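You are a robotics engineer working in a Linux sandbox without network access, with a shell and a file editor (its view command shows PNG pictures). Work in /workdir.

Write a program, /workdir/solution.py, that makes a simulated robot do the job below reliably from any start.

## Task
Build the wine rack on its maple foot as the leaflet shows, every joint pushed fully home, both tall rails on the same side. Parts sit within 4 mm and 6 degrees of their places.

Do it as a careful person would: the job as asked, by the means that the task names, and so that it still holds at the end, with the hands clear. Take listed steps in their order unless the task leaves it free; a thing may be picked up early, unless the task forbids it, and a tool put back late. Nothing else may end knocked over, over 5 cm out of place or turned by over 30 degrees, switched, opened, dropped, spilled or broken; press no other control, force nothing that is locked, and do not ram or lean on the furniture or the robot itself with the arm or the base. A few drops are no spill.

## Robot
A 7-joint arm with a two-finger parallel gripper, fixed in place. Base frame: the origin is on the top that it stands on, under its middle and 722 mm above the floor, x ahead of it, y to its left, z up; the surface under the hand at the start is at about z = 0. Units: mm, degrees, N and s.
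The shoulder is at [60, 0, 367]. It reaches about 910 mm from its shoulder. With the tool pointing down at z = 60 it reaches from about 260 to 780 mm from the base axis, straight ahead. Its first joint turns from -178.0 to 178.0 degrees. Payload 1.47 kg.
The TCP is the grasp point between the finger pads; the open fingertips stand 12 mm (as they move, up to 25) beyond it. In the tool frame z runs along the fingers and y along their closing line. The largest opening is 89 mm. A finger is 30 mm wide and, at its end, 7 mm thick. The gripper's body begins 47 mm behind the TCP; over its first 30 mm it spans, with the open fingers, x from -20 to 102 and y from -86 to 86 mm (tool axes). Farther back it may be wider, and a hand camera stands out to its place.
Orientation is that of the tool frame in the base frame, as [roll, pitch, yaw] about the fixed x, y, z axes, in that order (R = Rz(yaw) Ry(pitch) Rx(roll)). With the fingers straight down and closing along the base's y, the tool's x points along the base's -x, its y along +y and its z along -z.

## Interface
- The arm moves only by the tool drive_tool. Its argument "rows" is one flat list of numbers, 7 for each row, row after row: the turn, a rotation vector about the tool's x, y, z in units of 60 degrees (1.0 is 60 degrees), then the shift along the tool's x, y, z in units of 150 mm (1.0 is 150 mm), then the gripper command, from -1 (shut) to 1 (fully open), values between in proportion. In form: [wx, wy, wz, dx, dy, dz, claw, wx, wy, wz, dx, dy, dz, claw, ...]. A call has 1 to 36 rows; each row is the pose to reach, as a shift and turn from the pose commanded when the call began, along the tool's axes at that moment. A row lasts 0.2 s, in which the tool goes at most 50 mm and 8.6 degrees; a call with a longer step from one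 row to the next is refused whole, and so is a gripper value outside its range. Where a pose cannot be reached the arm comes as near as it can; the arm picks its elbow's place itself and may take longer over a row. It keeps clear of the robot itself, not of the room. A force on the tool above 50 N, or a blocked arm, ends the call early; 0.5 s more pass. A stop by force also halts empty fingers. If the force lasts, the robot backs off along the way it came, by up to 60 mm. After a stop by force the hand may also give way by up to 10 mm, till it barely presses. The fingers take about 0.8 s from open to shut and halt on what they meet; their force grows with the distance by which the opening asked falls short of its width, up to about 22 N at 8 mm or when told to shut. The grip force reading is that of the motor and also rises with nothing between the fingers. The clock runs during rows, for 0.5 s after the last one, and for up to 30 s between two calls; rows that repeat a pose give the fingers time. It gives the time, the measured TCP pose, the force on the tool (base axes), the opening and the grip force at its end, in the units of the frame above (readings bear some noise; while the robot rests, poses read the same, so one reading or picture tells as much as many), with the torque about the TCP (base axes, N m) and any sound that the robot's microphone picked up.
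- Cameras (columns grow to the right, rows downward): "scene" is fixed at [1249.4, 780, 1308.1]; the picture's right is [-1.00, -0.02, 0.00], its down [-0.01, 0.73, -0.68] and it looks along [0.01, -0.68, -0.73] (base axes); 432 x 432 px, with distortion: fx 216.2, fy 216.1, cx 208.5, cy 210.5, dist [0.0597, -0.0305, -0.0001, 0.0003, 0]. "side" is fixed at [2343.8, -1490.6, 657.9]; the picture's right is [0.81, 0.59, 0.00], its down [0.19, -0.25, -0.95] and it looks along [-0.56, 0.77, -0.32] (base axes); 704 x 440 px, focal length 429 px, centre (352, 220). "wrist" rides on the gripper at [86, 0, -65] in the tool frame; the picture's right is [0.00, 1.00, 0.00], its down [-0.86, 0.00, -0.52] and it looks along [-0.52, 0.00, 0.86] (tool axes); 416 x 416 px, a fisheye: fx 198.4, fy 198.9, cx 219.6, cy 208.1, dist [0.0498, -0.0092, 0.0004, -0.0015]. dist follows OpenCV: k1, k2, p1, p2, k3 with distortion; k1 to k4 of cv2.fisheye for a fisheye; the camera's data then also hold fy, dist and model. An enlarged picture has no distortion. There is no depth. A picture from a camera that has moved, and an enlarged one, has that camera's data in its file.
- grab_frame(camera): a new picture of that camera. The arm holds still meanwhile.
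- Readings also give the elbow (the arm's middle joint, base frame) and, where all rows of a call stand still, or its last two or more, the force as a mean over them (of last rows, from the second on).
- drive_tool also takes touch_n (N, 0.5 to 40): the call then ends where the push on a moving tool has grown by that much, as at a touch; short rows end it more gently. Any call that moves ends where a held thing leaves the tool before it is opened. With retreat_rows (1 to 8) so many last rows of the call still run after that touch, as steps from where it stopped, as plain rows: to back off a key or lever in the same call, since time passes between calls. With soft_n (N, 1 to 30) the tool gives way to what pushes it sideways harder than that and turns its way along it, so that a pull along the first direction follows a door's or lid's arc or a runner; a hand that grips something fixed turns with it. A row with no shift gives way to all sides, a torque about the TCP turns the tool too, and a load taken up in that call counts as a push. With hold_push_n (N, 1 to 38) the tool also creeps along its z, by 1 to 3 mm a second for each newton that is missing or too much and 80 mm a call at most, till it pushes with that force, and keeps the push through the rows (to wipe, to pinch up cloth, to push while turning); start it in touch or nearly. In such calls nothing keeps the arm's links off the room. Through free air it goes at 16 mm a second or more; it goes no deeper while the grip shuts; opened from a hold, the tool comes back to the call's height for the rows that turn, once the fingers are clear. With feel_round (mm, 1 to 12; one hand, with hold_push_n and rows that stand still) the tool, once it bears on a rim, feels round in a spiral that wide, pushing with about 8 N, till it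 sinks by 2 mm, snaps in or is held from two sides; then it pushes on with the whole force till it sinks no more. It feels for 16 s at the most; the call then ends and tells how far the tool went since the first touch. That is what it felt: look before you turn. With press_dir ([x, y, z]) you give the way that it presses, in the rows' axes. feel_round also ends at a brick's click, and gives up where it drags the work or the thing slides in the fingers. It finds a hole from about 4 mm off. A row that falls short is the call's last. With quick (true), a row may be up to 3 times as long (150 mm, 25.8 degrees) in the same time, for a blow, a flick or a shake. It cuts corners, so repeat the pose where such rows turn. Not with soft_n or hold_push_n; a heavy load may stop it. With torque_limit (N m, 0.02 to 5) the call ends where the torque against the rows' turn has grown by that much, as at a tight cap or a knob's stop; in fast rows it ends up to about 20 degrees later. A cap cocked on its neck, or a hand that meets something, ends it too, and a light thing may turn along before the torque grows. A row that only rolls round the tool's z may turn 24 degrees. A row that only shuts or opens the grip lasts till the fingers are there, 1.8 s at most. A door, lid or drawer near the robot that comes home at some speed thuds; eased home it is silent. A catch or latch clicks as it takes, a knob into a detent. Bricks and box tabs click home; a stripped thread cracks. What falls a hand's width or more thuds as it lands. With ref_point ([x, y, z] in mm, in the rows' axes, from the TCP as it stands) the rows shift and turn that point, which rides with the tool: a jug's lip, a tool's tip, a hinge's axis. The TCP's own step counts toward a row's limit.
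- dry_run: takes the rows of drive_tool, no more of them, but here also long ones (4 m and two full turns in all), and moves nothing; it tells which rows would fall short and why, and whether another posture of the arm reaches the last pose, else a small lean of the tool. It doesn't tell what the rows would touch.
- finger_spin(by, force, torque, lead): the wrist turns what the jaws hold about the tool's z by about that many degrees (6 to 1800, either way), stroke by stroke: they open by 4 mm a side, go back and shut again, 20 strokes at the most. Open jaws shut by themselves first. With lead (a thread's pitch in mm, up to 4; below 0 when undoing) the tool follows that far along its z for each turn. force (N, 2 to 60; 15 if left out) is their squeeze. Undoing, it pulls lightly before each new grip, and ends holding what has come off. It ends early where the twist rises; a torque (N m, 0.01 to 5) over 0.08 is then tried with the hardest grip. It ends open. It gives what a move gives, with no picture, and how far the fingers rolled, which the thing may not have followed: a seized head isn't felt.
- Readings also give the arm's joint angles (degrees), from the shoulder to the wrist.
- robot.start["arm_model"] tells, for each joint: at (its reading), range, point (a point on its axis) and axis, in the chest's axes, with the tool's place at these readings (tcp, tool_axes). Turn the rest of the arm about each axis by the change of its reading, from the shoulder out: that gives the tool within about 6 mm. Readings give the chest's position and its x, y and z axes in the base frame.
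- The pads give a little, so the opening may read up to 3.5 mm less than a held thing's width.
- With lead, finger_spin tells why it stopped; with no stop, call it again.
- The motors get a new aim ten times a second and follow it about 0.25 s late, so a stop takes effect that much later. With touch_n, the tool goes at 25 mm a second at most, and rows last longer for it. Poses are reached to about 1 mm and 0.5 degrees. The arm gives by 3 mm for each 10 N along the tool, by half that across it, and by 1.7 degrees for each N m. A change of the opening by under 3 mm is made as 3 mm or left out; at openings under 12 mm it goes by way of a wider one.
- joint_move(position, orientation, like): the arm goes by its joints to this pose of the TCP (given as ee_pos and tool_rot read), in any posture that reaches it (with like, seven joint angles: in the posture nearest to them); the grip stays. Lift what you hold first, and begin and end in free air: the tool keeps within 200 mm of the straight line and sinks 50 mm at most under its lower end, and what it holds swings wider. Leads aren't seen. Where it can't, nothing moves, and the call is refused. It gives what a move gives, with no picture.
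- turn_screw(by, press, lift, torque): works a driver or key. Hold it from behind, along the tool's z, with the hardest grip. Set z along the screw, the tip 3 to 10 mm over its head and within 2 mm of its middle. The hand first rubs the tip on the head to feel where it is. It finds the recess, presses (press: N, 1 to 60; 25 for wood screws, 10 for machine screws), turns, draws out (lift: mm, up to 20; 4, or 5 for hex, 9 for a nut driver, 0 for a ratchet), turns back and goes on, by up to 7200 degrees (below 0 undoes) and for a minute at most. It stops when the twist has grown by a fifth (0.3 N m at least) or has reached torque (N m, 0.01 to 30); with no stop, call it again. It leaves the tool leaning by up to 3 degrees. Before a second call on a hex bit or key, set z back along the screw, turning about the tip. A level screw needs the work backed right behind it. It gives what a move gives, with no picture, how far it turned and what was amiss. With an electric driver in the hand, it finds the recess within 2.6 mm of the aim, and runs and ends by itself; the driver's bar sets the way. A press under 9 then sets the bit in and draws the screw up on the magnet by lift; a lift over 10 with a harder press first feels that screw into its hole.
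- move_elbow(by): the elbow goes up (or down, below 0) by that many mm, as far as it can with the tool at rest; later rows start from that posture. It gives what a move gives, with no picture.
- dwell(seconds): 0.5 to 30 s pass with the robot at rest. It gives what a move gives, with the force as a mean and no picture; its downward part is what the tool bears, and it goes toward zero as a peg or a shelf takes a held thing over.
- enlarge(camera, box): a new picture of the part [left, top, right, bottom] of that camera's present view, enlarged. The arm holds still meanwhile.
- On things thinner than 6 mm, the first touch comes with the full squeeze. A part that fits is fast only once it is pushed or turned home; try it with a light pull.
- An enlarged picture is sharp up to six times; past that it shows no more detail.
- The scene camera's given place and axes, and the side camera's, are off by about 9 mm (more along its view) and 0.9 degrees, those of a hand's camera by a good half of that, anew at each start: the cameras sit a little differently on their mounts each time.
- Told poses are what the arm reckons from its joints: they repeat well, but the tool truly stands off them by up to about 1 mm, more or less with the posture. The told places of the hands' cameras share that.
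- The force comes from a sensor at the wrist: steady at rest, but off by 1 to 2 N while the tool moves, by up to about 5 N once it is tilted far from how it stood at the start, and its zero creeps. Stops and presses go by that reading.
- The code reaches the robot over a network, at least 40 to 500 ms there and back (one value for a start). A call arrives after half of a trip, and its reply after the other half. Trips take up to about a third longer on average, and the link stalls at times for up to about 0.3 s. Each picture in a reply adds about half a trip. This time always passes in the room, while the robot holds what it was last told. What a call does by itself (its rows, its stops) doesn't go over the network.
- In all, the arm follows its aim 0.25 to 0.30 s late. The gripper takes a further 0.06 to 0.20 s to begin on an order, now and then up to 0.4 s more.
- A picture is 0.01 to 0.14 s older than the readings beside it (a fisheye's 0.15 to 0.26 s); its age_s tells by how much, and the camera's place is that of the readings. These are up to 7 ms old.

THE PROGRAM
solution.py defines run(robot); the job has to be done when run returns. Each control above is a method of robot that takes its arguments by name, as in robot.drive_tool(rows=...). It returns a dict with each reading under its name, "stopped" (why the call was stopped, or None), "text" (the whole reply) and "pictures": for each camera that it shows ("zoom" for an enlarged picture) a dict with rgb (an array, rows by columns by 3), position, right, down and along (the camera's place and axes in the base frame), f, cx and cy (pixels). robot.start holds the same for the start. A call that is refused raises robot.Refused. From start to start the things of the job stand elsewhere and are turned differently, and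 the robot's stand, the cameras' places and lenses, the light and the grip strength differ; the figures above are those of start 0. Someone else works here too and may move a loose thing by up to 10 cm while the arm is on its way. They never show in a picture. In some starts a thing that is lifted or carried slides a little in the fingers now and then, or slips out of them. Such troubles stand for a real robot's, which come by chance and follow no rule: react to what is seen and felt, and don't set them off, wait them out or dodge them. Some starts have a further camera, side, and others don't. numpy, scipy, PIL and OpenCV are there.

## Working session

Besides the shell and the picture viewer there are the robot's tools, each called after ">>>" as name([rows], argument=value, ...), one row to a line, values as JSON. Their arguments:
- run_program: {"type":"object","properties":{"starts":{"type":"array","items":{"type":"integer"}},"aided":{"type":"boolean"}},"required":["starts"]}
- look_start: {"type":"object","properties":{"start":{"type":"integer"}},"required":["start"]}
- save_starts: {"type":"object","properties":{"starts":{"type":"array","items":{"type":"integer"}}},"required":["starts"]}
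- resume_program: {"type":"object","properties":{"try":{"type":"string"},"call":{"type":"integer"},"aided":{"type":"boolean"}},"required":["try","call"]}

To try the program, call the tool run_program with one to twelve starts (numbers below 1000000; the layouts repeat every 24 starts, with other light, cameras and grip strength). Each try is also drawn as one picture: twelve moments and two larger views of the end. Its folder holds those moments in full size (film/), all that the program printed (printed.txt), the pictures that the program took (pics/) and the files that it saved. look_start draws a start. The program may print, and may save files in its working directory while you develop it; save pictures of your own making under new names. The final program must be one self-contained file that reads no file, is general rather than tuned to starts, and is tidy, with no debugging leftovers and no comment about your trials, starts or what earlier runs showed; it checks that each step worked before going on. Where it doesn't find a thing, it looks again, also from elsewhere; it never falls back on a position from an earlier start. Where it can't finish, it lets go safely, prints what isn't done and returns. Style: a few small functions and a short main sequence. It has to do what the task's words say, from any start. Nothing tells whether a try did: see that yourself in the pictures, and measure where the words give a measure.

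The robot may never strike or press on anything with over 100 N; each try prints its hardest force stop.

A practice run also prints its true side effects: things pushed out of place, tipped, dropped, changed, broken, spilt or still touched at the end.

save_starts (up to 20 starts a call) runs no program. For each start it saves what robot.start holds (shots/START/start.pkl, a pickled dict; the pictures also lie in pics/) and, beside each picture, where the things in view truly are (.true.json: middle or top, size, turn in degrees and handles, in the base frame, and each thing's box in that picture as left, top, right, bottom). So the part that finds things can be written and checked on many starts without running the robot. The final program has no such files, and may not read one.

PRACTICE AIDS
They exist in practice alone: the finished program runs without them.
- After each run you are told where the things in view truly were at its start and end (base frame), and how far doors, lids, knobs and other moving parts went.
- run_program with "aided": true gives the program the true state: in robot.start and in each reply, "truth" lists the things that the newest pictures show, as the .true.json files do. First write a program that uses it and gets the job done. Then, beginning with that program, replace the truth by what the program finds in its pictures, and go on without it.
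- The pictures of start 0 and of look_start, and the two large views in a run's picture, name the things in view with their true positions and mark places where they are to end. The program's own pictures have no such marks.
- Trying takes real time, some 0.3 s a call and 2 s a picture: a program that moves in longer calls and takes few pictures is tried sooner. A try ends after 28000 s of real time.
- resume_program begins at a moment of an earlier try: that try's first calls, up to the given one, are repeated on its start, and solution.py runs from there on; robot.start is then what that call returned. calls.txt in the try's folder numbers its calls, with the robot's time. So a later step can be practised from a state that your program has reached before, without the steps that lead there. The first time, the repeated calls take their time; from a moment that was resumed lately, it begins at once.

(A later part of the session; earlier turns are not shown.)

```bash
cd /workdir/dev; cat p3_vision.py p4_bench.py p5_survey.py
```

```text
# ---------------------------------------------------------------- seeing

CELL, SWELL = 2.5, 0.25


class View:
    """A picture with its lens, the camera's pose, and the boxes that block its sight."""

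    def __init__(self, picture, camera, blockers):
        self.image = cv2.GaussianBlur(picture["rgb"].astype(np.float32), (0, 0), 0.7)
        self.camera, self.blockers = camera, blockers
        self.focal = np.array([picture["f"], picture.get("fy", picture["f"])])
        self.centre = np.array([picture["cx"], picture["cy"]]) - 0.5
        self.fisheye = picture["dist"] if picture.get("model") == "fisheye" else None

    def project(self, points, camera=None):
        camera = self.camera if camera is None else camera
        local = (points - camera[:3, 3]) @ camera[:3, :3]
        if self.fisheye is None:
            scale = 1 / np.maximum(local[..., 2], 1e-3)
        else:
            radius = np.maximum(np.hypot(local[..., 0], local[..., 1]), 1e-6)
            angle = np.minimum(np.arctan2(radius, local[..., 2]), 1.6)
            scale = angle * np.polyval([*self.fisheye[::-1], 1], angle ** 2) / radius
        return local[..., :2] * scale[..., None] * self.focal + self.centre

    def shows(self, points, others=()):
        eye, pixels = self.camera[:3, 3], self.project(points)
        seen = ((pixels > 3) & (pixels < np.array(self.image.shape[1::-1]) - 4)).all(-1)
        seen &= unit(points - eye) @ self.camera[:3, 2] > 0.48
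        seen[seen] = ~hidden(eye, points[seen], [*self.blockers, *others])
        return seen

    def covers(self, grid, others=()):
        """What it shows of a grid, judged at every third point."""
        coarse = self.shows(grid[1::3, 1::3], others).astype(np.uint8)
        return cv2.resize(coarse, grid.shape[1::-1], interpolation=cv2.INTER_NEAREST)

    def sample(self, pixels):
        grid = pixels.astype(np.float32)
        return cv2.remap(self.image, grid[..., 0], grid[..., 1], cv2.INTER_LINEAR)


def told_pose(picture):
    pose = frame(picture["position"])
    pose[:3, :3] = Rotation.from_matrix(np.transpose([picture["right"], picture["down"], picture["along"]])).as_matrix()
    return pose


class Eye:
    """The hand's camera; mount is how it truly sits, relative to its told place on the tool."""

    def __init__(self, hand):
        self.hand, self.mount = hand, np.eye(4)
        picture = hand.robot.start["pictures"]["wrist"]
        self.place = inverse(hand.pose) @ told_pose(picture)
        self.lens = self.view(picture)

    def view(self, picture):
        tool, blockers = self.hand.pose, finger_boxes(round(self.hand.width)) + PALM[:2]
        return View(picture, tool @ self.place @ self.mount, moved_boxes(tool, blockers))

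    def wide(self):
        self.hand.rest()
        return self.view(self.hand.robot.grab_frame(camera="wrist")["pictures"]["wrist"])

    def close(self, points):
        """An enlarged picture round the points."""
        pixels = self.lens.project(np.asarray(points), self.hand.pose @ self.place @ self.mount).clip(0, 416)
        low, high = pixels.min(0), pixels.max(0)
        half = np.clip((high - low).max() / 2 + 8, 35, 130)
        centre = np.clip((low + high) / 2, half, 416 - half)
        window = [int(v) for v in (*(centre - half), *(centre + half))]
        return self.view(self.hand.robot.enlarge(camera="wrist", box=window)["pictures"]["zoom"])


def match_edges(view, points, tangents, reach):
    """For each model point the best edge across it: pixel, normal, pixels per mm, and whether there is one."""
    pixels = view.project(points)
    along = unit(view.project(points + 0.1 * tangents) - pixels)
    normal = along[:, ::-1] * [1, -1]
    across = unit(np.cross(tangents, points - view.camera[:3, 3]))
    scale = length(view.project(points + across) - pixels, axis=1)
    window = np.maximum(reach * scale, 2.0)[:, None]
    offsets = np.arange(-np.ceil(window.max()) - 2, np.ceil(window.max()) + 2.1, 0.5)
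    line = pixels[:, None] + offsets[:, None] * normal[:, None]
    colours = sum(view.sample(line + k * along[:, None]) for k in (-2, -1, 0, 1, 2)) / 5
    slope = length(colours[:, 4:] - colours[:, :-4], axis=2) / 2 / np.sqrt((colours[:, 2:-2].mean(2) + 20) / 120)
    offsets = offsets[2:-2]
    peak = (slope[:, 1:-1] >= slope[:, :-2]) & (slope[:, 1:-1] > slope[:, 2:])
    nearness = np.clip(1 - 0.7 * (offsets[1:-1] / window) ** 2, 0, 1) * (np.abs(offsets[1:-1]) <= window)
    merit = peak * np.sqrt(slope[:, 1:-1]) * nearness
    rows, best = np.arange(len(points)), merit.argmax(1) + 1
    left, top, right = (slope[rows, best + k] for k in (-1, 0, 1))
    offset = offsets[best] + 0.25 * (left - right) / np.minimum(left - 2 * top + right, -1e-6)
    found = (merit.max(1) > 0) & (top > 2.5)
    return pixels + np.where(found, offset, 0)[:, None] * normal, normal, scale, found


def refine(shape, pose, views, slack, reaches=(5, 3, 2, 1, 1), others=(), pivot=0 * Z, debug=None):
    """Fits a part to the edges in the views. slack is how far each coordinate of its pose is in doubt, turning about
    pivot; a seventh unknown is how much stouter it looks. Gives the pose and the share of its edges that are in place."""
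    prior, step = np.array([*slack, SWELL], float), np.zeros(7)
    free, centred, back = np.flatnonzero(prior), pose @ frame(pivot), frame(-np.asarray(pivot))

    def misses(trial):
        part = centred @ nudge(trial[:6]) @ back
        return np.concatenate([((view.project(apply(part, points + trial[6] * out)) - pixels) * normal).sum(1) / size
                               for view, points, out, pixels, normal, size, _ in matches])

    for reach in reaches:
        matches = []
        for view in views:
            outline = shape.outline(apply(inverse(pose), view.camera[:3, 3]))
            points, tangents, out = outline[:, view.shows(apply(pose, outline[0]), others)]
            if len(points) > 3:
                found = match_edges(view, apply(pose, points + step[6] * out), tangents @ pose[:3, :3].T, reach)
                matches.append((view, points, out, *found))
        if not matches:
            return pose, 0.0
        scale, found = (np.concatenate([match[k] for match in matches]) for k in (5, 6))
        spread, miss = np.maximum(0.3 * reach, 0.6 / scale), misses(step)
        slopes = np.transpose([(misses(step + 0.01 * np.eye(7)[k]) - miss) / 0.01 for k in free])
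        for _ in range(4):
            weight = found / (1 + (miss / spread) ** 2) ** 2 / spread ** 2 / 4
            change = np.linalg.solve(slopes.T * weight @ slopes + np.diag(prior[free] ** -2),
                                     -slopes.T @ (weight * miss) - step[free] * prior[free] ** -2)
            step[free] += change
            miss = miss + slopes @ change
        pose = centred @ nudge(step[:6]) @ back
    good = found & (np.abs(miss) < np.maximum(0.6, 1.2 / scale))
    if debug is not None: debug.update(matches=matches, miss=miss, good=good, pose=pose, found=found, swell=step[6])  # DEBUG
    return pose, float(good.sum() / (len(good) + 3))


def level_grid(area, height, border=0):
    """Points at one height over an area, which is a box, and over a border of so many cells round it."""
    middle, half = area
    x, y = np.meshgrid(*(CELL * np.arange(-n, n + 1) for n in (half[:2] / CELL).astype(int) + border))
    return apply(middle, np.dstack([x, y, np.full_like(x, height - middle[2, 3])]))


def edge_field(view, grid):
    """The directions of the edges in a view, laid onto a level grid as doubled angles, and what it shows of it."""
    image, seen = cv2.GaussianBlur(view.sample(view.project(grid)), (0, 0), 0.6), view.covers(grid)
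    gx, gy = (cv2.Sobel(image, cv2.CV_32F, k, 1 - k) / 8 for k in (1, 0))
    xx, yy, xy = (gx * gx).sum(2), (gy * gy).sum(2), (gx * gy).sum(2)
    field = np.dstack([xx - yy, 2 * xy]) / (xx + yy + 0.6 * (image.mean(2) + 20))[..., None]
    return cv2.GaussianBlur(field * seen[..., None], (0, 0), 0.7), seen


def peaks(score, count, apart):
    """Rows and columns of the highest scores."""
    score, found = score.astype(np.float32), []
    for _ in range(count):
        found.append(np.unravel_index(score.argmax(), score.shape))
        cv2.circle(score, (int(found[-1][1]), int(found[-1][0])), apart, -1, -1)
    return found


def by_edges(shape, views, area, base, count):
    """Upright poses on a level base at which the shape's top edges fit the views best, with their scores."""
    edges, yaws = shape.edges[shape.edges[:, 0, 2] > shape.height - 0.2], np.arange(0, 180, 2.0)
    pad = int(length(edges[:, 0, :2], axis=1).max() / CELL) + 2
    grid = level_grid(area, base + shape.height, pad)
    fields, seen = zip(*(edge_field(view, grid) for view in views))
    field, scores = (sum(fields) / np.maximum(sum(seen), 1)[..., None]).astype(np.float32), []
    for yaw in yaws:
        turned = moved_edges(frame(yaw=yaw), edges)
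        cells = np.round(turned[:, 0, :2] / CELL).astype(int) + pad
        angle = 2 * np.arctan2(turned[:, 1, 1], turned[:, 1, 0])
        stencil = np.zeros((2 * pad + 1, 2 * pad + 1, 2), np.float32)
        np.add.at(stencil, (cells[:, 1], cells[:, 0]), -np.c_[np.cos(angle), np.sin(angle)] / len(edges))
        scores.append(cv2.matchTemplate(field, stencil, cv2.TM_CCORR))
    score, yaw = np.max(scores, 0), yaws[np.argmax(scores, 0)] + heading(area[0][:3, 0])
    return [(frame([*grid[row + pad, column + pad, :2], base], yaw[row, column]), float(score[row, column]))
            for row, column in peaks(score, count, 3)]


def by_colour(views, ground, heights, hue, others, count):
    """Places on the ground above which all views show a colour, given as a range of green over red."""
    votes, seen = 0, 0
    for view, height in product(views, heights):
        points = ground + Z * height
        colour, shown = view.sample(view.project(points)) + 1, view.covers(points, others)
        ratio = colour[..., 1] / colour[..., 0]
        votes, seen = votes + shown * (hue[0] < ratio) * (ratio < hue[1]), seen + shown
    share = votes / (seen + 0.5 * len(heights))
    score = cv2.GaussianBlur(share, (0, 0), 1.5) - 0.5 * cv2.GaussianBlur(share, (0, 0), 8)
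    return [ground[cell] for cell in peaks(score, count, 8) if score[cell] > 0.35]
# ---------------------------------------------------------------- the bench, and getting about over it

BOARD_TOP = 12
BOARD = box((-130, 190), (-400, 400), (-BOARD_TOP, 0))  # these five are in the frame of the foot
SHELF_EDGE = (-335, 0, 688)
HOLDERS = [box((-97, 157), (351, 385), (0, 18))] + [box((x - 11, x + 11), (y - 15, y + 15), (0, 10))
                                                    for x, y in product((-50, 110), (-195, -251, -307, -363))]
BEHIND_BOARD = [box((-500, -175), (-340, 130), (-12, 100)), box((-500, -240), (-340, 230), (-12, 260))]
UNSEEN = Shape("unseen things", FOOT.edges, [box((-130, 190), (-400, 400), (0, 165))])
TABLE = box((-1500, 1500), (-1500, 1500), (-50, 0))


class Trouble(Exception):
    """A step did not go as it should."""


class Bench:
    """The robot, and what it knows of the things in front of it."""

    def __init__(self, robot):
        self.hand = Hand(robot)
        self.eye = Eye(self.hand)
        self.foot, self.site, self.parts, self.fixtures = None, None, [], STAND + [TABLE]
        self.held, self.hold, self.in_hand, self.slots, self.parked = None, None, None, [], []

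    def set_site(self, foot):
        self.foot, self.site = Part(FOOT, foot), foot
        self.foot.fitted = True
        self.parts = [self.foot, Part(UNSEEN, foot)]
        self.fixtures = STAND + [TABLE] + moved_boxes(foot, [BOARD] + HOLDERS + BEHIND_BOARD)
        self.hand.arm.shelf = foot @ frame(SHELF_EDGE)

    def floor(self, at):
        """The height of the board or the table at places."""
        return BOARD_TOP * (np.abs(apply(inverse(self.site @ BOARD[0]), at)) < BOARD[1])[..., :2].all(-1)

    def others(self, *skipped):
        return [b for part in self.parts if part not in (self.held, *skipped) and part.shape is not UNSEEN for b in part.boxes]

    def obstacles(self, *skipped):
        return self.fixtures + [b for part in self.parts if part not in (self.held, *skipped) for b in part.boxes]

    @property
    def rack(self):
        return [part for part in self.parts if part.fitted]

    def loose(self, *shapes):
        return [part for part in self.parts if part.shape in shapes and not part.fitted]

    def leg_is_clear(self, start, end, ends):
        """Whether the hand and its load stay clear on a move by the joints, more widely away from the route's ends."""
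        points = np.r_[BODY_SKIN, finger_skin(round(self.hand.width))]
        if self.held:
            points = np.r_[points, apply(self.in_hand, self.held.shape.skin)]
        obstacles, span = self.obstacles(), np.abs(end - start)
        for share in np.linspace(1, 0, int(span.max() / 3) + 3, endpoint=False) if span.any() else [1]:
            joints = start + share * (end - start)
            tool = self.hand.arm.chain(joints)[2]
            margin = min(22, 2 + 0.15 * length(ends - tool[:3, 3], axis=1).min())
            if not clear(apply(tool, points), obstacles, margin) or self.hand.arm.elbow_room(joints) < 40:
                return False
        return span[0] < 75

    def detours(self, pose):
        """Poses above and round a pose, some of them leaning towards the robot or away from it."""
        tangent = unit(np.cross(Z, pose[:3, 3] - self.hand.arm.shoulder))
        yield backed(pose, 60)
        for i, (x, y, z, lean) in enumerate(np.random.default_rng(0).uniform([-1, -1, 0, -1], 1, (70, 4))):
            size = 60 + 3 * i
            turn = nudge([0, 0, 0, *tangent * lean * 25])
            yield shifted(turn @ shifted(pose, -pose[:3, 3]), pose[:3, 3] + size * np.array([x, y, 1.2 * z]))

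    def route(self, goal):
        """Poses and postures that lead to the goal: straight there, or the shortest clear way through detours."""
        arm, here = self.hand.arm, self.hand.pose
        stops, ends = [(here, self.hand.joints), (goal, arm.posture(goal))], np.array([here[:3, 3], goal[:3, 3]])

        @lru_cache(maxsize=None)
        def passable(a, b):
            return self.leg_is_clear(stops[a][1], stops[b][1], ends)
        if stops[1][1] is None or not passable(1, 1):
            return None
        if passable(0, 1):
            return stops[1:]
        for pose in [*self.detours(here), *self.detours(goal)]:
            if (joints := arm.posture(pose)) is not None and self.leg_is_clear(joints, joints, ends):
                stops.append((pose, joints))
        places = np.array([[*pose[:3, 3], *3 * joints] for pose, joints in stops])
        costs = length(places[:, None] - places, axis=2) + 150
        while (before := dijkstra(costs, indices=0, return_predecessors=True)[1])[1] >= 0:
            path = [1]
            while path[0]:
                path.insert(0, before[path[0]])
            blocked = next((leg for leg in zip(path, path[1:]) if not passable(*leg)), None)
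            if not blocked:
                return [stops[i] for i in path[1:]]
            costs[blocked] = np.inf
        return None

    def travel(self, *goals):
        """Goes to the first of the goals that there is a clear way to."""
        stops = next(filter(None, map(self.route, goals)), None)
        if not stops:
            raise Trouble("there is no clear way")
        for pose, joints in stops:
            if not self.hand.swing(pose, joints):
                raise Trouble("the arm was stopped on its way")

    def viewpoints(self, target, distance, turns=(0, 45, -45, 90, -90), pitches=(16, 0, -16, -32)):
        """Tool poses from which the camera has the target in free view."""
        bearing = heading(target - self.hand.arm.shoulder)
        for pitch, turn in product(pitches, turns):
            pose = downward([0, 0, 0], bearing + turn, pitch)
            yield shifted(pose, target - apply(pose, self.eye.place[:3, 3] + distance * unit(np.array([-0.28, 0, 1]))))


def sight_foot(bench, view, area):
    """The foot as a view shows it, with its x away from the robot, and the support for that."""
    guesses = [pose for lift in (-8, 0, 8) for pose, score in by_edges(FOOT, [view], area, BOARD_TOP + lift, 2) if score > 0.3]
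    pose, support = max((refine(FOOT, pose, [view], [8, 8, 8, 0.5, 0.5, 3]) for pose in guesses),
                        key=lambda fit: fit[1], default=(area[0], 0))
    return pose @ frame(yaw=180 * ((pose[:3, 3] - bench.hand.arm.shoulder) @ pose[:3, 0] < 0)), support


def find_foot(bench):
    """Looks round from where the hand is, turning only the wrist."""
    hand, first = bench.hand, bench.hand.joints
    for spin in (0, 80, 160, 240):
        joints = first - np.r_[np.zeros(6), np.sign(first[6]) * spin]
        if spin:
            hand.swing(hand.aim @ frame(yaw=joints[6] - hand.joints[6]), joints)
        view = bench.eye.wide()
        pose, support = sight_foot(bench, view, around(view.camera[:3, 3], 480))
        log("foot", spin, pose[:3, 3], support)  # DEBUG
        if support > 0.85:
            return frame([*pose[:2, 3], BOARD_TOP], heading(pose[:3, 0]))
    raise Trouble("the foot is not to be seen")


def unfolding(arm, now):
    """Postures that turn the elbow out from under the shelf, stand the upper arm up and bring the joints into line."""
    front = heading(arm.shelf[:3, 0])

    def postures(turn):
        first = np.clip(now[0] + turn, front - 165, 165)
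        return np.array([now, [first, *now[1:]], [first, *now[1:]] + np.array([0, 0, 0, -15, 0, 15, 0]),
                         [first, 0, front - first, 103, 0, 77, now[6]], [front, 12, 0, 103, 0, 65, 0]])

    def room(path):
        return sum(min(arm.elbow_room(joints), 65) for a, b in zip(path, path[1:]) for joints in np.linspace(a, b, 8))
    return max(map(postures, (0, 15, -15, 30, -30, 45, 60, 75)), key=room)[1:]


def unfold(hand):
    for joints in unfolding(hand.arm, hand.joints):
        if np.abs(joints - hand.joints).max() > 1 and not hand.take_posture(joints):
            raise Trouble("the arm was stopped while it unfolded")
        log("unfold", joints, hand.joints)  # DEBUG


def calibrate(bench):
    """Finds how the camera sits on the hand, and the foot's exact place, from several views of the foot."""
    guess, eye, sightings = bench.foot.pose, bench.eye, []
    for turn, x, y in ((-80, 40, 0), (0, 0, -60), (80, 60, -20), (0, 60, 40)):
        yaw = heading(guess[:3, 3] - bench.hand.arm.shoulder) + turn
        bench.travel(*(downward(apply(guess, [x + out, y, 205]), yaw) for out in (0, 40, 80)))
        view = eye.wide()
        pose = sight_foot(bench, view, around(guess[:3, 3], 130))[0]
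        views = [eye.close(apply(pose, [[-115, y, 26], [115, y, 26]])) for y in (-BAR_Y, BAR_Y)]
        pose, support = refine(FOOT, pose, views, [3, 3, 3, 1, 1, 1], (2, 1, 1))
        log("sighting", between(guess, pose), support)  # DEBUG
        if support > 0.85:
            sightings.append((view.camera, inverse(view.camera) @ pose))
    if len(sightings) < 3:
        raise Trouble("the foot could not be measured")

    def foot(x):
        return guess @ frame([x[6], x[7], 0], x[8])

    def misfit(x):
        gaps = [between(foot(x), camera @ nudge(x[:6]) @ seen) * [1, 1, 1, 2, 2, 4] for camera, seen in sightings]
        return np.r_[np.ravel(gaps), x[:3] / 20, x[3:6] / 3]
    fit = least_squares(misfit, np.zeros(9))
    log("mount", fit.x[:6], "foot", foot(fit.x)[:3, 3], heading(foot(fit.x)[:3, 0]), "worst", np.abs(fit.fun).max())  # DEBUG
    eye.mount = nudge(fit.x[:6])
    bench.set_site(foot(fit.x))


# ---------------------------------------------------------------- finding the loose parts

KIT = {TALL: 2, LOW: 2, RUNNER: 2, POST: 4, FINIAL: 4}
STATIONS = ((30, -280), (30, -100), (100, 100), (100, 280), (-60, 200), (60, 380), (-120, 330))
SEARCHED = box((-290, 310), (-470, 480), (0, 0))
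RED, WALNUT = (0.0, 0.5), (0.48, 0.78)


def lying(shape, at, yaw):
    """A turned part on its side, with its middle above a place on the ground and its top towards yaw."""
    return frame(at + Z * shape.radius, yaw, pitch=90) @ frame(-Z * shape.height / 2)


def best_fit(shape, poses, views, others=(), play=0.0):
    """The best of several guesses at a resting part's pose, refined, and its support. play is the doubt in its height."""
    def slack(pose):
        if not shape.turned:
            return [4, 4, play, 0, play / 3, 2]
        return [4, 4, play, 0, 0, 0] if pose[2, 2] > 0.9 else [0.5 + play, 4, 4, 15, 2, 0]
    return max((refine(shape, pose, views, slack(pose), others=others, pivot=Z * shape.height / 2) for pose in poses),
               key=lambda fit: fit[1])


def finial_poses(bench, at):
    """A finial upright or lying at a place; near the board's edge, both on and off the board."""
    grounds = [np.r_[at[:2], z] for z in set(bench.floor(skin([around(at, 8)], 16)))]
    return [frame(ground) for ground in grounds] + [lying(FINIAL, *spot) for spot in product(grounds, range(0, 360, 45))]


def missing(bench, shape):
    return KIT[shape] - sum(part.shape is shape for part in bench.parts)


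def admit(bench, sightings, least):
    """Adds the best supported sightings that do not lie inside a known part."""
    for shape, pose, support in sorted(sightings, key=lambda sighting: -sighting[2]):
        core = apply(pose, np.outer([-0.5, -0.25, 0, 0.25, 0.5], X * shape.skin[:, 0].max()) + Z * shape.height * 0.7)
        if support > least and missing(bench, shape) and clear(core, bench.others(), 2):
            bench.parts.append(Part(shape, pose))
            log("seen", shape.name, between(bench.site, pose), pose[:3, 3], support)  # DEBUG


def identify(bench, views):
    """Finds the parts that are not known yet in the views."""
    area, board = moved_boxes(bench.site, [SEARCHED, BOARD])
    for base in (BOARD_TOP, 0):
        admit(bench, [(shape, *best_fit(shape, [pose], views, bench.others())) for shape in (TALL, LOW, RUNNER)
                      if missing(bench, shape) for pose, _ in by_edges(shape, views, area, base, 5)], 0.76)
    if missing(bench, POST):
        places = by_colour(views, level_grid(board, BOARD_TOP + 2), (70, 95, 120, 140), WALNUT, bench.others(), 6)
        admit(bench, [(POST, *best_fit(POST, [frame(at)], views, bench.others())) for at in places], 0.6)
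    ground = level_grid(area, 0)
    ground[..., 2] = bench.floor(ground)
    places = by_colour(views, ground, (13,), RED, bench.others(), 6)
    admit(bench, [(FINIAL, *best_fit(FINIAL, finial_poses(bench, at), views, bench.others())) for at in places], 0.5)


def survey(bench):
    """Looks over the board from several sides, and forgets where the loose parts were before."""
    views = []
    for x, y in STATIONS:
        bench.travel(*bench.viewpoints(apply(bench.site, [x, y, 0]), 340))
        if bench.hand.claw < 1:
            bench.hand.grip(89)
        views.append(bench.eye.wide())
    save(bench, 'survey', views=views)  # DEBUG
    bench.parts = bench.rack
    identify(bench, views)
```

```bash
cd /workdir/dev; cat p6_handling.py p7_work.py p9_debug.py e6.py
```

```text
# ---------------------------------------------------------------- planning grips

BACKS, LIFT, LEAN = (55, 35), 22, 16
ENTRY = {RUNNER: 40, POST: 16, FINIAL: 14}  # how far above its seat a part begins to engage
HOVER = {TALL: 85, LOW: 85, RUNNER: 65, POST: 40, FINIAL: 40}
RACK = box((-150, 150), (-175, 175), (0, 200))
FINISHED = Shape("rack", FOOT.edges, [box((-114, 114), (-146, 146), (0, 180)), box((-70, 70), (-157, 157), (0, 192))])

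Hold = namedtuple("Hold", "tools grip width")  # tool poses that hold a part alike; the tool in its frame; its width there
Access = namedtuple("Access", "tool opening back entry")  # how the hand gets to a part or to the part's goal


class Slot:
    """A place in the rack, given by points on the parts in other slots."""

    def __init__(self, shape, *anchors):
        self.shape, self.anchors, self.part, self.setbacks = shape, anchors, None, 0

    @property
    def seat(self):
        points = [apply(slot.part.pose, point) for slot, point in self.anchors]
        return frame(np.mean(points, 0), heading(points[-1] - points[0]))


def leaflet(foot):
    """The slots in the order of the leaflet's steps. The tall rails go on the side away from the robot."""
    base = Slot(FOOT)
    base.part = foot
    sides, ends = ((TALL, RAIL_X), (LOW, -RAIL_X)), (-BAR_Y, BAR_Y)
    lower = [Slot(shape, *((base, [x, y, 0]) for y in ends)) for shape, x in sides]
    posts = [Slot(POST, (base, [x, y, 10])) for x in (POST_X, -POST_X) for y in ends]
    runners = [Slot(RUNNER, *((base, [x, y, STOREY]) for x in (-POST_X, POST_X))) for y in ends]
    upper = [Slot(shape, *((runner, [x, 0, 0]) for runner in runners)) for shape, x in sides]
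    finials = [Slot(FINIAL, (runner, [x, 0, 26])) for x in (POST_X, -POST_X) for runner in runners]
    return [*lower, *posts, *runners, *upper, *finials]


def entries(shape):
    """Ways into a seat, as poses relative to it. A rail leans, dips one edge into its notches, is brought up
    against their walls and straightens there; the other parts are led in by their chamfers."""
    if shape in ENTRY:
        return [[frame(Z * (ENTRY[shape] + 5))]]

    def leaning(side, roll, gap, depth):
        return frame([0, side * 6.3, 26], roll=-side * roll) @ frame([0, -side * (6 + gap), -13 - depth])
    stages = [(LEAN, 4, 2), *np.linspace((LEAN, -1, 2), (0, -2, 2.5), 9), (0, -2, 5), (0, 0.3, 8)]
    return [[raised(leaning(side, *stages[0]), 22)] + [leaning(side, *stage) for stage in stages] for side in (1, -1)]


def pinch(x, low, pitch=0, roll=0):
    """The tool in a part's frame: it closes along y at x, with the lowest corner of its pads at the height low."""
    tool = frame(roll=roll) @ downward([0, 0, 0], 0, pitch)
    spot = apply(tool, [-np.clip(pitch / 3, -7, 7), 0, PAD_REACH - 8])
    corners = apply(tool, [[side * PAD_HALF, 0, PAD_REACH] for side in (-1, 1)])
    return shifted(tool, [x - spot[0], -spot[1], low - corners[:, 2].min()])


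def side_pinch(radius, low, pitch):
    """A pinch from the side of a turned part, with the pads just short of the ground that the part lies on."""
    tilt = np.radians(abs(pitch))
    return pinch(np.sign(pitch) * (radius - 2.5 - 22 * np.cos(tilt) - 8 * np.sin(tilt)), low, pitch)


def level(grip):
    """The grip as it is once the pads have turned the part square to them."""
    square = frame(roll=np.degrees(np.arcsin(grip[2, 1]))) @ grip
    return shifted(square, -Y * square[1, 3])


def grips(part):
    """Ways to hold a part, the best first, each with the width that the fingers have to span."""
    shape = part.shape
    if not part.upright:
        return [(side_pinch(shape.radius, 70 if shape is POST else 3.5, pitch), 2 * shape.radius)
                for pitch in (70, 80, 90, -70, -80, -90, 60, -60)]
    if shape is POST:
        return [(pinch(0, 115, pitch), 10) for pitch in (0, -15, 15, -30, 30, -45, 45)]
    if shape is FINIAL:
        return [(pinch(x, low, pitch), 24) for (x, low), pitch in product(
            ((0, 3), (6, 3), (-6, 3), (0, 14.5)), (0, -10, 15, -20, 25, -30, 35, 45))]
    if shape is RUNNER:
        return [(pinch(x, low, pitch), 24) for low, x, pitch in product((4, 14), (0, 25, -25), (0, -15, 15, -30, 30))]
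    middles = product((0, 10, -10), (36, 28), ((0, 0), (0, 15), (0, -15), (0, 35), (-42, 35)))
    crests = product((0, 10, -10, 18, -18, 24, -24, 30, -30), (20, 14), ((42, 0), (-42, 0), (-42, 30)))
    return [(pinch(x, shape.height - deep, pitch, roll), 12 + max(abs(roll) - 10, 0) * 0.6)
            for roll, deep, (x, pitch) in [*middles, *crests]]


def twins(bench, shape, pose, grip):
    """The tool poses at which a grip holds a part alike, those that turn the wrist least first."""
    bearing = heading(pose[:3, 3] - bench.hand.arm.shoulder)
    tools = [pose @ frame(yaw=yaw) @ grip for yaw in range(0, 360, 15 if shape.turned else 180)]
    return sorted(tools, key=lambda tool: abs(wrap(heading(tool[:3, 1]) + 90 - bearing)) + 500 * abs(tool[2, 1]) * shape.turned)


def firm_holds(bench, part):
    for grip, width in grips(part):
        yield Hold(twins(bench, part.shape, part.pose, grip), level(grip), width)


def tipping_holds(bench, part):
    """Holds with which a lying finial can be stood on the board. The pads reach a little below its base."""
    for pitch in (60, 65):
        grip = side_pinch(FINIAL.radius, -2, pitch)
        yield Hold([part.pose @ grip], grip, 24)


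def rough_holds(bench, part):
    """Holds that will do to move a part aside: a lying finial can be pinched from any side for that."""
    if part.upright or part.shape is not FINIAL:
        yield from firm_holds(bench, part)
        return
    ground = frame(part.middle - Z * FINIAL.radius)
    for low, pitch in product((3, 7), (0, -10, -20, -25, -30, 15, 30)):
        for tool in twins(bench, FINIAL, ground, pinch(0, low, pitch)):
            yield Hold([tool], inverse(part.pose) @ tool, 33)


def room_for(bench, part, width, poses):
    """The widest of some openings with which the hand is free at all the poses, if the arm reaches them."""
    obstacles = bench.obstacles(part)

    def free(points, margin):
        return all(clear(apply(pose, points), obstacles, margin) for pose in poses)
    opening = free(BODY_SKIN, 7) and next((w for w in round(width) + np.array([16, 10, 6]) if free(finger_skin(w), 2)), 0)
    return opening if opening and all(bench.hand.arm.posture(pose) is not None for pose in poses) else 0


def lift_off(tool, back):
    return [raised(tool, LIFT), raised(backed(tool, back - LIFT), LIFT)]


def way_in(bench, part, hold):
    """How the hand can take a part with a hold, or None."""
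    for back, tool in product(BACKS, hold.tools):
        if opening := room_for(bench, part, hold.width, [tool, backed(tool, back), *lift_off(tool, back)]):
            return Access(tool, opening, back, None)
    return None


def way_out(bench, part, hold, goals, ways):
    """How the hand can bring a part to one of the goals by one of the ways, and leave it there, or None."""
    for goal in goals:
        for back, tool in product(BACKS, twins(bench, part.shape, goal, hold.grip)):
            poses = [tool, raised(tool, HOVER[part.shape]), backed(tool, back)]
            if opening := room_for(bench, part, hold.width, poses):
                for entry in ways:
                    if room_for(bench, part, hold.width, [tool @ inverse(hold.grip) @ pose @ hold.grip for pose in entry[:2]]):
                        return Access(tool, opening, back, entry)
    return None


def plans(bench, part, holds, goals, ways):
    """The holds with which a part can be brought to one of the goals, each with its way in and out."""
    for hold in holds:
        taking = way_in(bench, part, hold)
        leaving = taking and way_out(bench, part, hold, goals, ways)
        if leaving and bench.route(backed(taking.tool, taking.back)):
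            yield part, hold, taking, leaving


def free_spots(bench, part, upright):
    """Poses in which a part can rest on the board, away from the rack and from where it is; the best first."""
    shape, shoulder, spots = part.shape, bench.hand.arm.shoulder, []
    holders = moved_boxes(bench.site, HOLDERS)
    obstacles = bench.others() + moved_boxes(bench.foot.pose, [RACK])
    yaws = (0, 90) if not shape.turned else (0,) if upright else (0, 45, -45, 90, -90)
    for x, y, yaw in product(range(-30, 121, 30), range(-335, 340, 14), yaws):
        at = apply(bench.site, [x, y, 0])
        spot = bench.site @ frame([x, y, 0], yaw) if upright else lying(shape, at, heading(at - shoulder) + yaw)
        points = apply(spot, shape.skin)
        if bench.floor(points).all() and clear(points, holders, 30 if shape.turned else 5):
            room = clearance(points, obstacles, 60)
            spots += [(abs(length((at - shoulder)[:2]) - 450) / 10 + abs(yaw) / 20 - room, spot)] * int(room > 12)
    return [spot for _, spot in sorted(spots, key=lambda scored: scored[0])[:15]]


def plans_aside(bench, part):
    """Plans that put a part down at a free spot, standing a finial up if that can be done."""
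    if part.shape is FINIAL and not part.upright:
        yield from plans(bench, part, tipping_holds(bench, part), [raised(spot, 5) for spot in free_spots(bench, part, True)], [[]])
    yield from plans(bench, part, rough_holds(bench, part), free_spots(bench, part, part.upright), [[]])


def plans_to_fit(bench, slot):
    strays = [b for part in bench.loose(*KIT) if part.shape is not slot.shape for b in part.boxes]
    if clear(apply(slot.seat, slot.shape.skin), strays, 1):
        for part in sorted(bench.loose(slot.shape), key=lambda part: length(part.middle - apply(bench.site, 200 * X))):
            yield from plans(bench, part, firm_holds(bench, part), [slot.seat], entries(slot.shape))


def plans_to_clear(bench, slot):
    """Plans that move a wanted part to a handier place, or else a part that is close to it or to its seat."""
    crowded = moved_boxes(slot.seat, slot.shape.boxes) + [b for part in bench.loose(slot.shape) for b in part.boxes]
    gaps = {part: clearance(apply(part.pose, part.shape.skin), crowded, 90) for part in bench.loose(*KIT)}
    for part in sorted(gaps, key=lambda part: gaps[part] + 20 * sum(length(part.middle - at) < 30 for at in bench.parked)):
        if gaps[part] < 90:
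            yield from plans_aside(bench, part)


def plans_ahead(bench):
    """Plans that move those finials away which the finished rack would shut in."""
    for part in bench.loose(FINIAL):
        later = copy(bench)
        later.parts = [part, Part(FINISHED, bench.foot.pose)]
        if not any(way_in(later, part, hold) for hold in rough_holds(later, part)):
            yield from plans_aside(bench, part)


# ---------------------------------------------------------------- taking a part and fitting it

SEARCH = ((0, 0), (0, 0), (-2, 0), (2, 0), (0, 2), (0, -2))


def features(part):
    """Groups of points that enlarged pictures of a part should take in."""
    points = part.shape.skin
    if part.shape.turned or (part.shape is RUNNER and part.fitted):
        return [apply(part.pose, points)]
    along = points[:, int(part.shape is FOOT)]
    return [apply(part.pose, points[side * along > 0.55 * along.max()]) for side in (-1, 1)]


def look_at(bench, *parts):
    bench.hand.rest()
    return [bench.eye.close(points) for part in parts for points in features(part)]


def inspect(bench, part):
    """Measures a loose part from where the hand is. Tells whether it is near to how it was thought to be."""
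    shape, before, views, others = part.shape, part.pose, look_at(bench, part), bench.others(part)
    save(bench, "inspect", views=views, part=part)  # DEBUG
    pose, support = best_fit(shape, [before], views, others, play=1.5)
    if shape is FINIAL and (support < 0.8 or not part.upright):
        other = best_fit(shape, finial_poses(bench, part.middle), views, others, play=1.5)
        pose, support = other if other[1] > support + 0.05 else (pose, support)
    log("inspect", shape.name, between(before, pose), support)  # DEBUG
    if support < 0.68:
        raise Trouble(f"a {shape.name} is not where it was")
    part.pose = pose
    return length(pose[:3, 3] - before[:3, 3]) < 6 and pose[:3, 2] @ before[:3, 2] > 0.985


def check_grip(bench):
    if bench.hand.width < 5:
        part, bench.held = bench.held, None
        bench.parts.remove(part)
        raise Trouble(f"a {part.shape.name} is not in the fingers")


def take(bench, part, hold, taking):
    """Takes a part and lifts it. Tells whether it did, or whether a close look calls for another plan."""
    hand, on_part = bench.hand, inverse(part.pose) @ taking.tool
    hand.grip(taking.opening)
    bench.travel(backed(taking.tool, taking.back))
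    if not inspect(bench, part):
        return False
    tool = part.pose @ on_part
    hand.move(backed(tool, taking.back - 5))
    if hand.move(tool, touch_n=6):
        hand.move(backed(tool, taking.back))
        raise Trouble(f"the fingers met something on their way to a {part.shape.name}")
    hand.grip(0)
    log("gripped", hand.width, hand.state["finger_force"], hand.force)  # DEBUG
    bench.held, bench.in_hand, bench.hold = part, inverse(hold.grip), hold
    hand.move(*lift_off(tool, taking.back), pace=12)
    log("lifted", hand.width, hand.force, hand.state["stopped"], hand.state["time"])  # DEBUG
    check_grip(bench)
    return True


def measure_load(bench, views):
    """Finds how the held part sits in the fingers; it may have slid down or turned between the pads."""
    part, flat = bench.held, 0.3 * (not bench.held.shape.turned)
    pivot = apply(inverse(bench.in_hand), [0, 0, PAD_REACH - 10])
    pose, support = refine(part.shape, part.pose, views, [1, 1, 1, 0.2, 0.1, flat], pivot=pivot)
    slid = max((refine(part.shape, raised(part.pose, -drop), views, [2, 1, 3, 0.2, 3, flat], pivot=pivot)
                for drop in (0, 4, 8, 12)), key=lambda fit: fit[1])
    log("in hand", between(part.pose, pose), support, between(part.pose, slid[0]), slid[1], bench.hand.width)  # DEBUG
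    if slid[1] > support + 0.1:
        pose, support = slid
    if support < 0.55:
        raise Trouble(f"a {part.shape.name} does not sit in the fingers as it should")
    part.pose, bench.in_hand = pose, inverse(bench.hand.pose) @ pose


def measure_supports(bench, supports, views):
    """Finds what the held part is to sit on; the rest of the rack goes with that."""
    seen = {}
    for below in supports:
        pose, support = refine(below.shape, below.pose, views, [1.5, 1.5, 0.7, 0.1, 0.1, 0.5], (5, 3, 2, 1, 1),
                               bench.others(below) + bench.held.boxes)
        log("support", below.shape.name, between(below.pose, pose), support)  # DEBUG
        if support > 0.7:
            seen[below] = pose
    if not seen:
        raise Trouble("the rack is not where it was")
    drift = np.mean([pose[:3, 3] - below.pose[:3, 3] for below, pose in seen.items()], 0) * [1, 1, 0]
    for part in bench.rack:
        part.pose = seen.get(part, shifted(part.pose, drift))


def measure(bench, slot):
    """Measures the held part and its seat in the same pictures. Gives the seat, turned as the part is."""
    check_grip(bench)
    part, supports = bench.held, list({anchor.part: None for anchor, _ in slot.anchors})
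    part.pose = bench.hand.pose @ bench.in_hand
    views = look_at(bench, part, *supports)
    save(bench, "measure", views=views, part=part, supports=supports)  # DEBUG
    measure_load(bench, views)
    measure_supports(bench, supports, views)
    turn = wrap(heading(part.pose[:3, 0]) - heading(slot.seat[:3, 0]))
    return slot.seat @ frame(yaw=turn if part.shape.turned else 180 * round(turn / 180))


def lower_into(bench, seat, entry):
    """Lowers the held part into a seat and pushes it home, or draws it out again. Tells whether it is home."""
    hand, grip = bench.hand, inverse(bench.in_hand)
    goal, above = seat @ grip, seat @ entry[0] @ grip
    hand.move(above, pace=15)
    if entry[1:]:
        hand.move(*(seat @ pose @ grip for pose in entry[1:]), touch_n=14)
        log("entered", between(hand.aim, hand.pose), hand.force, str(hand.state["stopped"])[:18])  # DEBUG
    hand.move(raised(goal, -5), touch_n=9)
    gap = hand.pose[2, 3] - goal[2, 3]
    log("down", gap, between(goal, hand.pose), hand.force, hand.width, str(hand.state["stopped"])[:18])  # DEBUG
    if gap > 2:
        hand.move(raised(hand.aim, above[2, 3] - hand.aim[2, 3]), pace=8)
        return False
    hand.move(raised(goal, -10), touch_n=12)
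    log("pushed", hand.pose[2, 3] - goal[2, 3], hand.force)  # DEBUG
    hand.move(goal)
    return True


def insert(bench, slot, leaving):
    bench.travel(hover := raised(leaving.tool, HOVER[slot.shape]))
    for shift in SEARCH:
        seat = measure(bench, slot)
        if lower_into(bench, seat @ frame([*shift, 0]), leaving.entry):
            return
        bench.hand.move(hover, pace=15)
    raise Trouble(f"a {slot.shape.name} does not go in")


def release(bench, leaving):
    hand, part = bench.hand, bench.held
    part.pose, bench.held = hand.pose @ bench.in_hand, None
    hand.grip(leaving.opening)
    hand.move(backed(hand.aim, leaving.back), pace=20)


def verify(bench, slot, part):
    """Looks whether a part sits in its slot. One that stands proud stays loose, to be fitted again."""
    seat = frame(slot.seat[:3, 3], heading(part.pose[:3, 0]))
    views = look_at(bench, part)
    save(bench, "verify", views=views, part=part)  # DEBUG
    slack = [1, 1, 2, 0.5, 1, 0.5 * (not part.shape.turned)]
    fits = [refine(part.shape, raised(seat, proud), views, slack, others=bench.others(part)) for proud in (0, 5, 10)]
    pose, support = max(fits, key=lambda fit: fit[1] + 0.1 * (fit is fits[0]))
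    log("verify", between(seat, pose), support, [fit[1] for fit in fits])  # DEBUG
    if support < 0.6:
        raise Trouble(f"a {part.shape.name} is not in its place")
    if np.abs(apply(pose, part.shape.skin) - apply(seat, part.shape.skin)).max() < 3:
        part.pose, part.fitted, slot.part = seat, True, part
    else:
        part.pose, slot.setbacks = pose, slot.setbacks + 1


def set_down(bench, leaving):
    """Puts the held part down at a free spot, by touch."""
    hand, part = bench.hand, bench.held
    bench.travel(raised(leaving.tool, HOVER[part.shape]))
    check_grip(bench)
    hand.move(raised(leaving.tool, 30), pace=15)
    hand.move(raised(leaving.tool, -3), touch_n=4)
    log("set down", between(leaving.tool, hand.pose), hand.force)  # DEBUG
    release(bench, leaving)
    bench.parked.append(part.middle)


def choose(bench, slot):
    """The plan to follow next, and whether it fills the slot. After setbacks it turns to other grips."""
    choices = (plans_ahead(bench) if slot.shape is POST else (), plans_to_fit(bench, slot), plans_to_clear(bench, slot))
    for choice in choices:
        if found := list(islice(choice, slot.setbacks // 2 + 1)):
            return found[-1], choice is choices[1]
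    raise Trouble(f"no {slot.shape.name} is to be had")


def advance(bench, slot):
    """Fits a part into a slot, or else makes room for that."""
    save(bench, "fit")  # DEBUG
    (part, hold, taking, leaving), fitting = choose(bench, slot)
    log("=====" if fitting else "-----", part.shape.name, part.middle, part.upright, between(frame(roll=180), inverse(part.pose) @ taking.tool), taking[1:3], leaving[1:3], bench.hand.state["time"])  # DEBUG
    if not take(bench, part, hold, taking):
        return
    if fitting:
        insert(bench, slot, leaving)
        release(bench, leaving)
        verify(bench, slot, part)
    else:
        set_down(bench, leaving)
        survey(bench)


def empty_hand(bench):
    """Puts down what the hand still holds."""
    if bench.held:
        part = bench.held
        leaving = way_out(bench, part, bench.hold._replace(grip=inverse(bench.in_hand)), free_spots(bench, part, part.upright), [[]])
        if not leaving:
            raise Trouble(f"there is no place to put down a {part.shape.name}")
        set_down(bench, leaving)


def build(bench):
    """Fills the slots in their order. After any trouble it frees the hand and looks at everything anew."""
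    in_doubt = True
    while (slot := next((slot for slot in bench.slots if not slot.part), None)) and slot.setbacks < 8 and len(bench.parked) < 12:
        try:
            if in_doubt:
                empty_hand(bench)
                survey(bench)
            in_doubt = False
            advance(bench, slot)
        except Trouble as trouble:
            print("Trying again:", trouble)
            log("TROUBLE", trouble, bench.hand.state["time"], bench.hand.state["stopped"])  # DEBUG
            in_doubt, slot.setbacks = True, slot.setbacks + 1


import pickle as _pk, io as _io  # DEBUG
np.set_printoptions(precision=2, suppress=True, linewidth=220)  # DEBUG
def log(*a):  # DEBUG
    with open("log.txt", "a") as f: print(*[round(x, 2) if isinstance(x, float) else x for x in a], file=f)  # DEBUG
_G = dict(TALL=TALL, LOW=LOW, RUNNER=RUNNER, FOOT=FOOT, POST=POST, FINIAL=FINIAL, UNSEEN=UNSEEN, Part=Part, Slot=Slot, View=View)  # DEBUG
class _P(_pk.Pickler):  # DEBUG
    def persistent_id(s, o): return next((k for k, v in _G.items() if v is o), None)  # DEBUG
class _U(_pk.Unpickler):  # DEBUG
    def persistent_load(s, k): return _G[k]  # DEBUG
_view, _count = Eye.view, [-1]  # DEBUG
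def _counted(self, picture):  # DEBUG
    v = _view(self, picture); v.n = _count[0]; _count[0] += 1; v.tool = self.hand.pose; v.told = told_pose(picture); return v  # DEBUG
Eye.view = _counted  # DEBUG
def save(b, tag, **more):  # DEBUG
    if "views" in more: more["views"] = [{**vars(v), "image": None} for v in more["views"]]  # DEBUG
    d = dict(bench={k: v for k, v in vars(b).items() if k not in ("hand", "eye")}, mount=b.eye.mount, place=b.eye.place, aim=b.hand.aim, claw=b.hand.claw, shelf=b.hand.arm.shelf, more=more)  # DEBUG
    with open(f"{b.hand.state['time']:06.1f}_{tag}.pkl", "wb") as f: _P(f).dump(d)  # DEBUG
def load(robot, path):  # DEBUG
    d = _U(open(path, "rb")).load(); robot.start["pictures"] = robot.grab_frame(camera="wrist")["pictures"]; b = Bench(robot)  # DEBUG
    vars(b).update(d["bench"]); b.eye.mount, b.eye.place, b.hand.aim, b.hand.claw, b.hand.arm.shelf = d["mount"], d["place"], d["aim"], d["claw"], d["shelf"]  # DEBUG
    return b, d["more"]  # DEBUG
def run(robot):
    bench = Bench(robot)
    try:
        bench.set_site(find_foot(bench)); unfold(bench.hand); calibrate(bench)
        bench.slots = leaflet(bench.foot)
        build(bench)
    except Trouble as trouble:
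        print("Not done:", trouble, bench.hand.state["time"], bench.hand.state["stopped"])
    print("open:", [slot.shape.name for slot in bench.slots if not slot.part])
```

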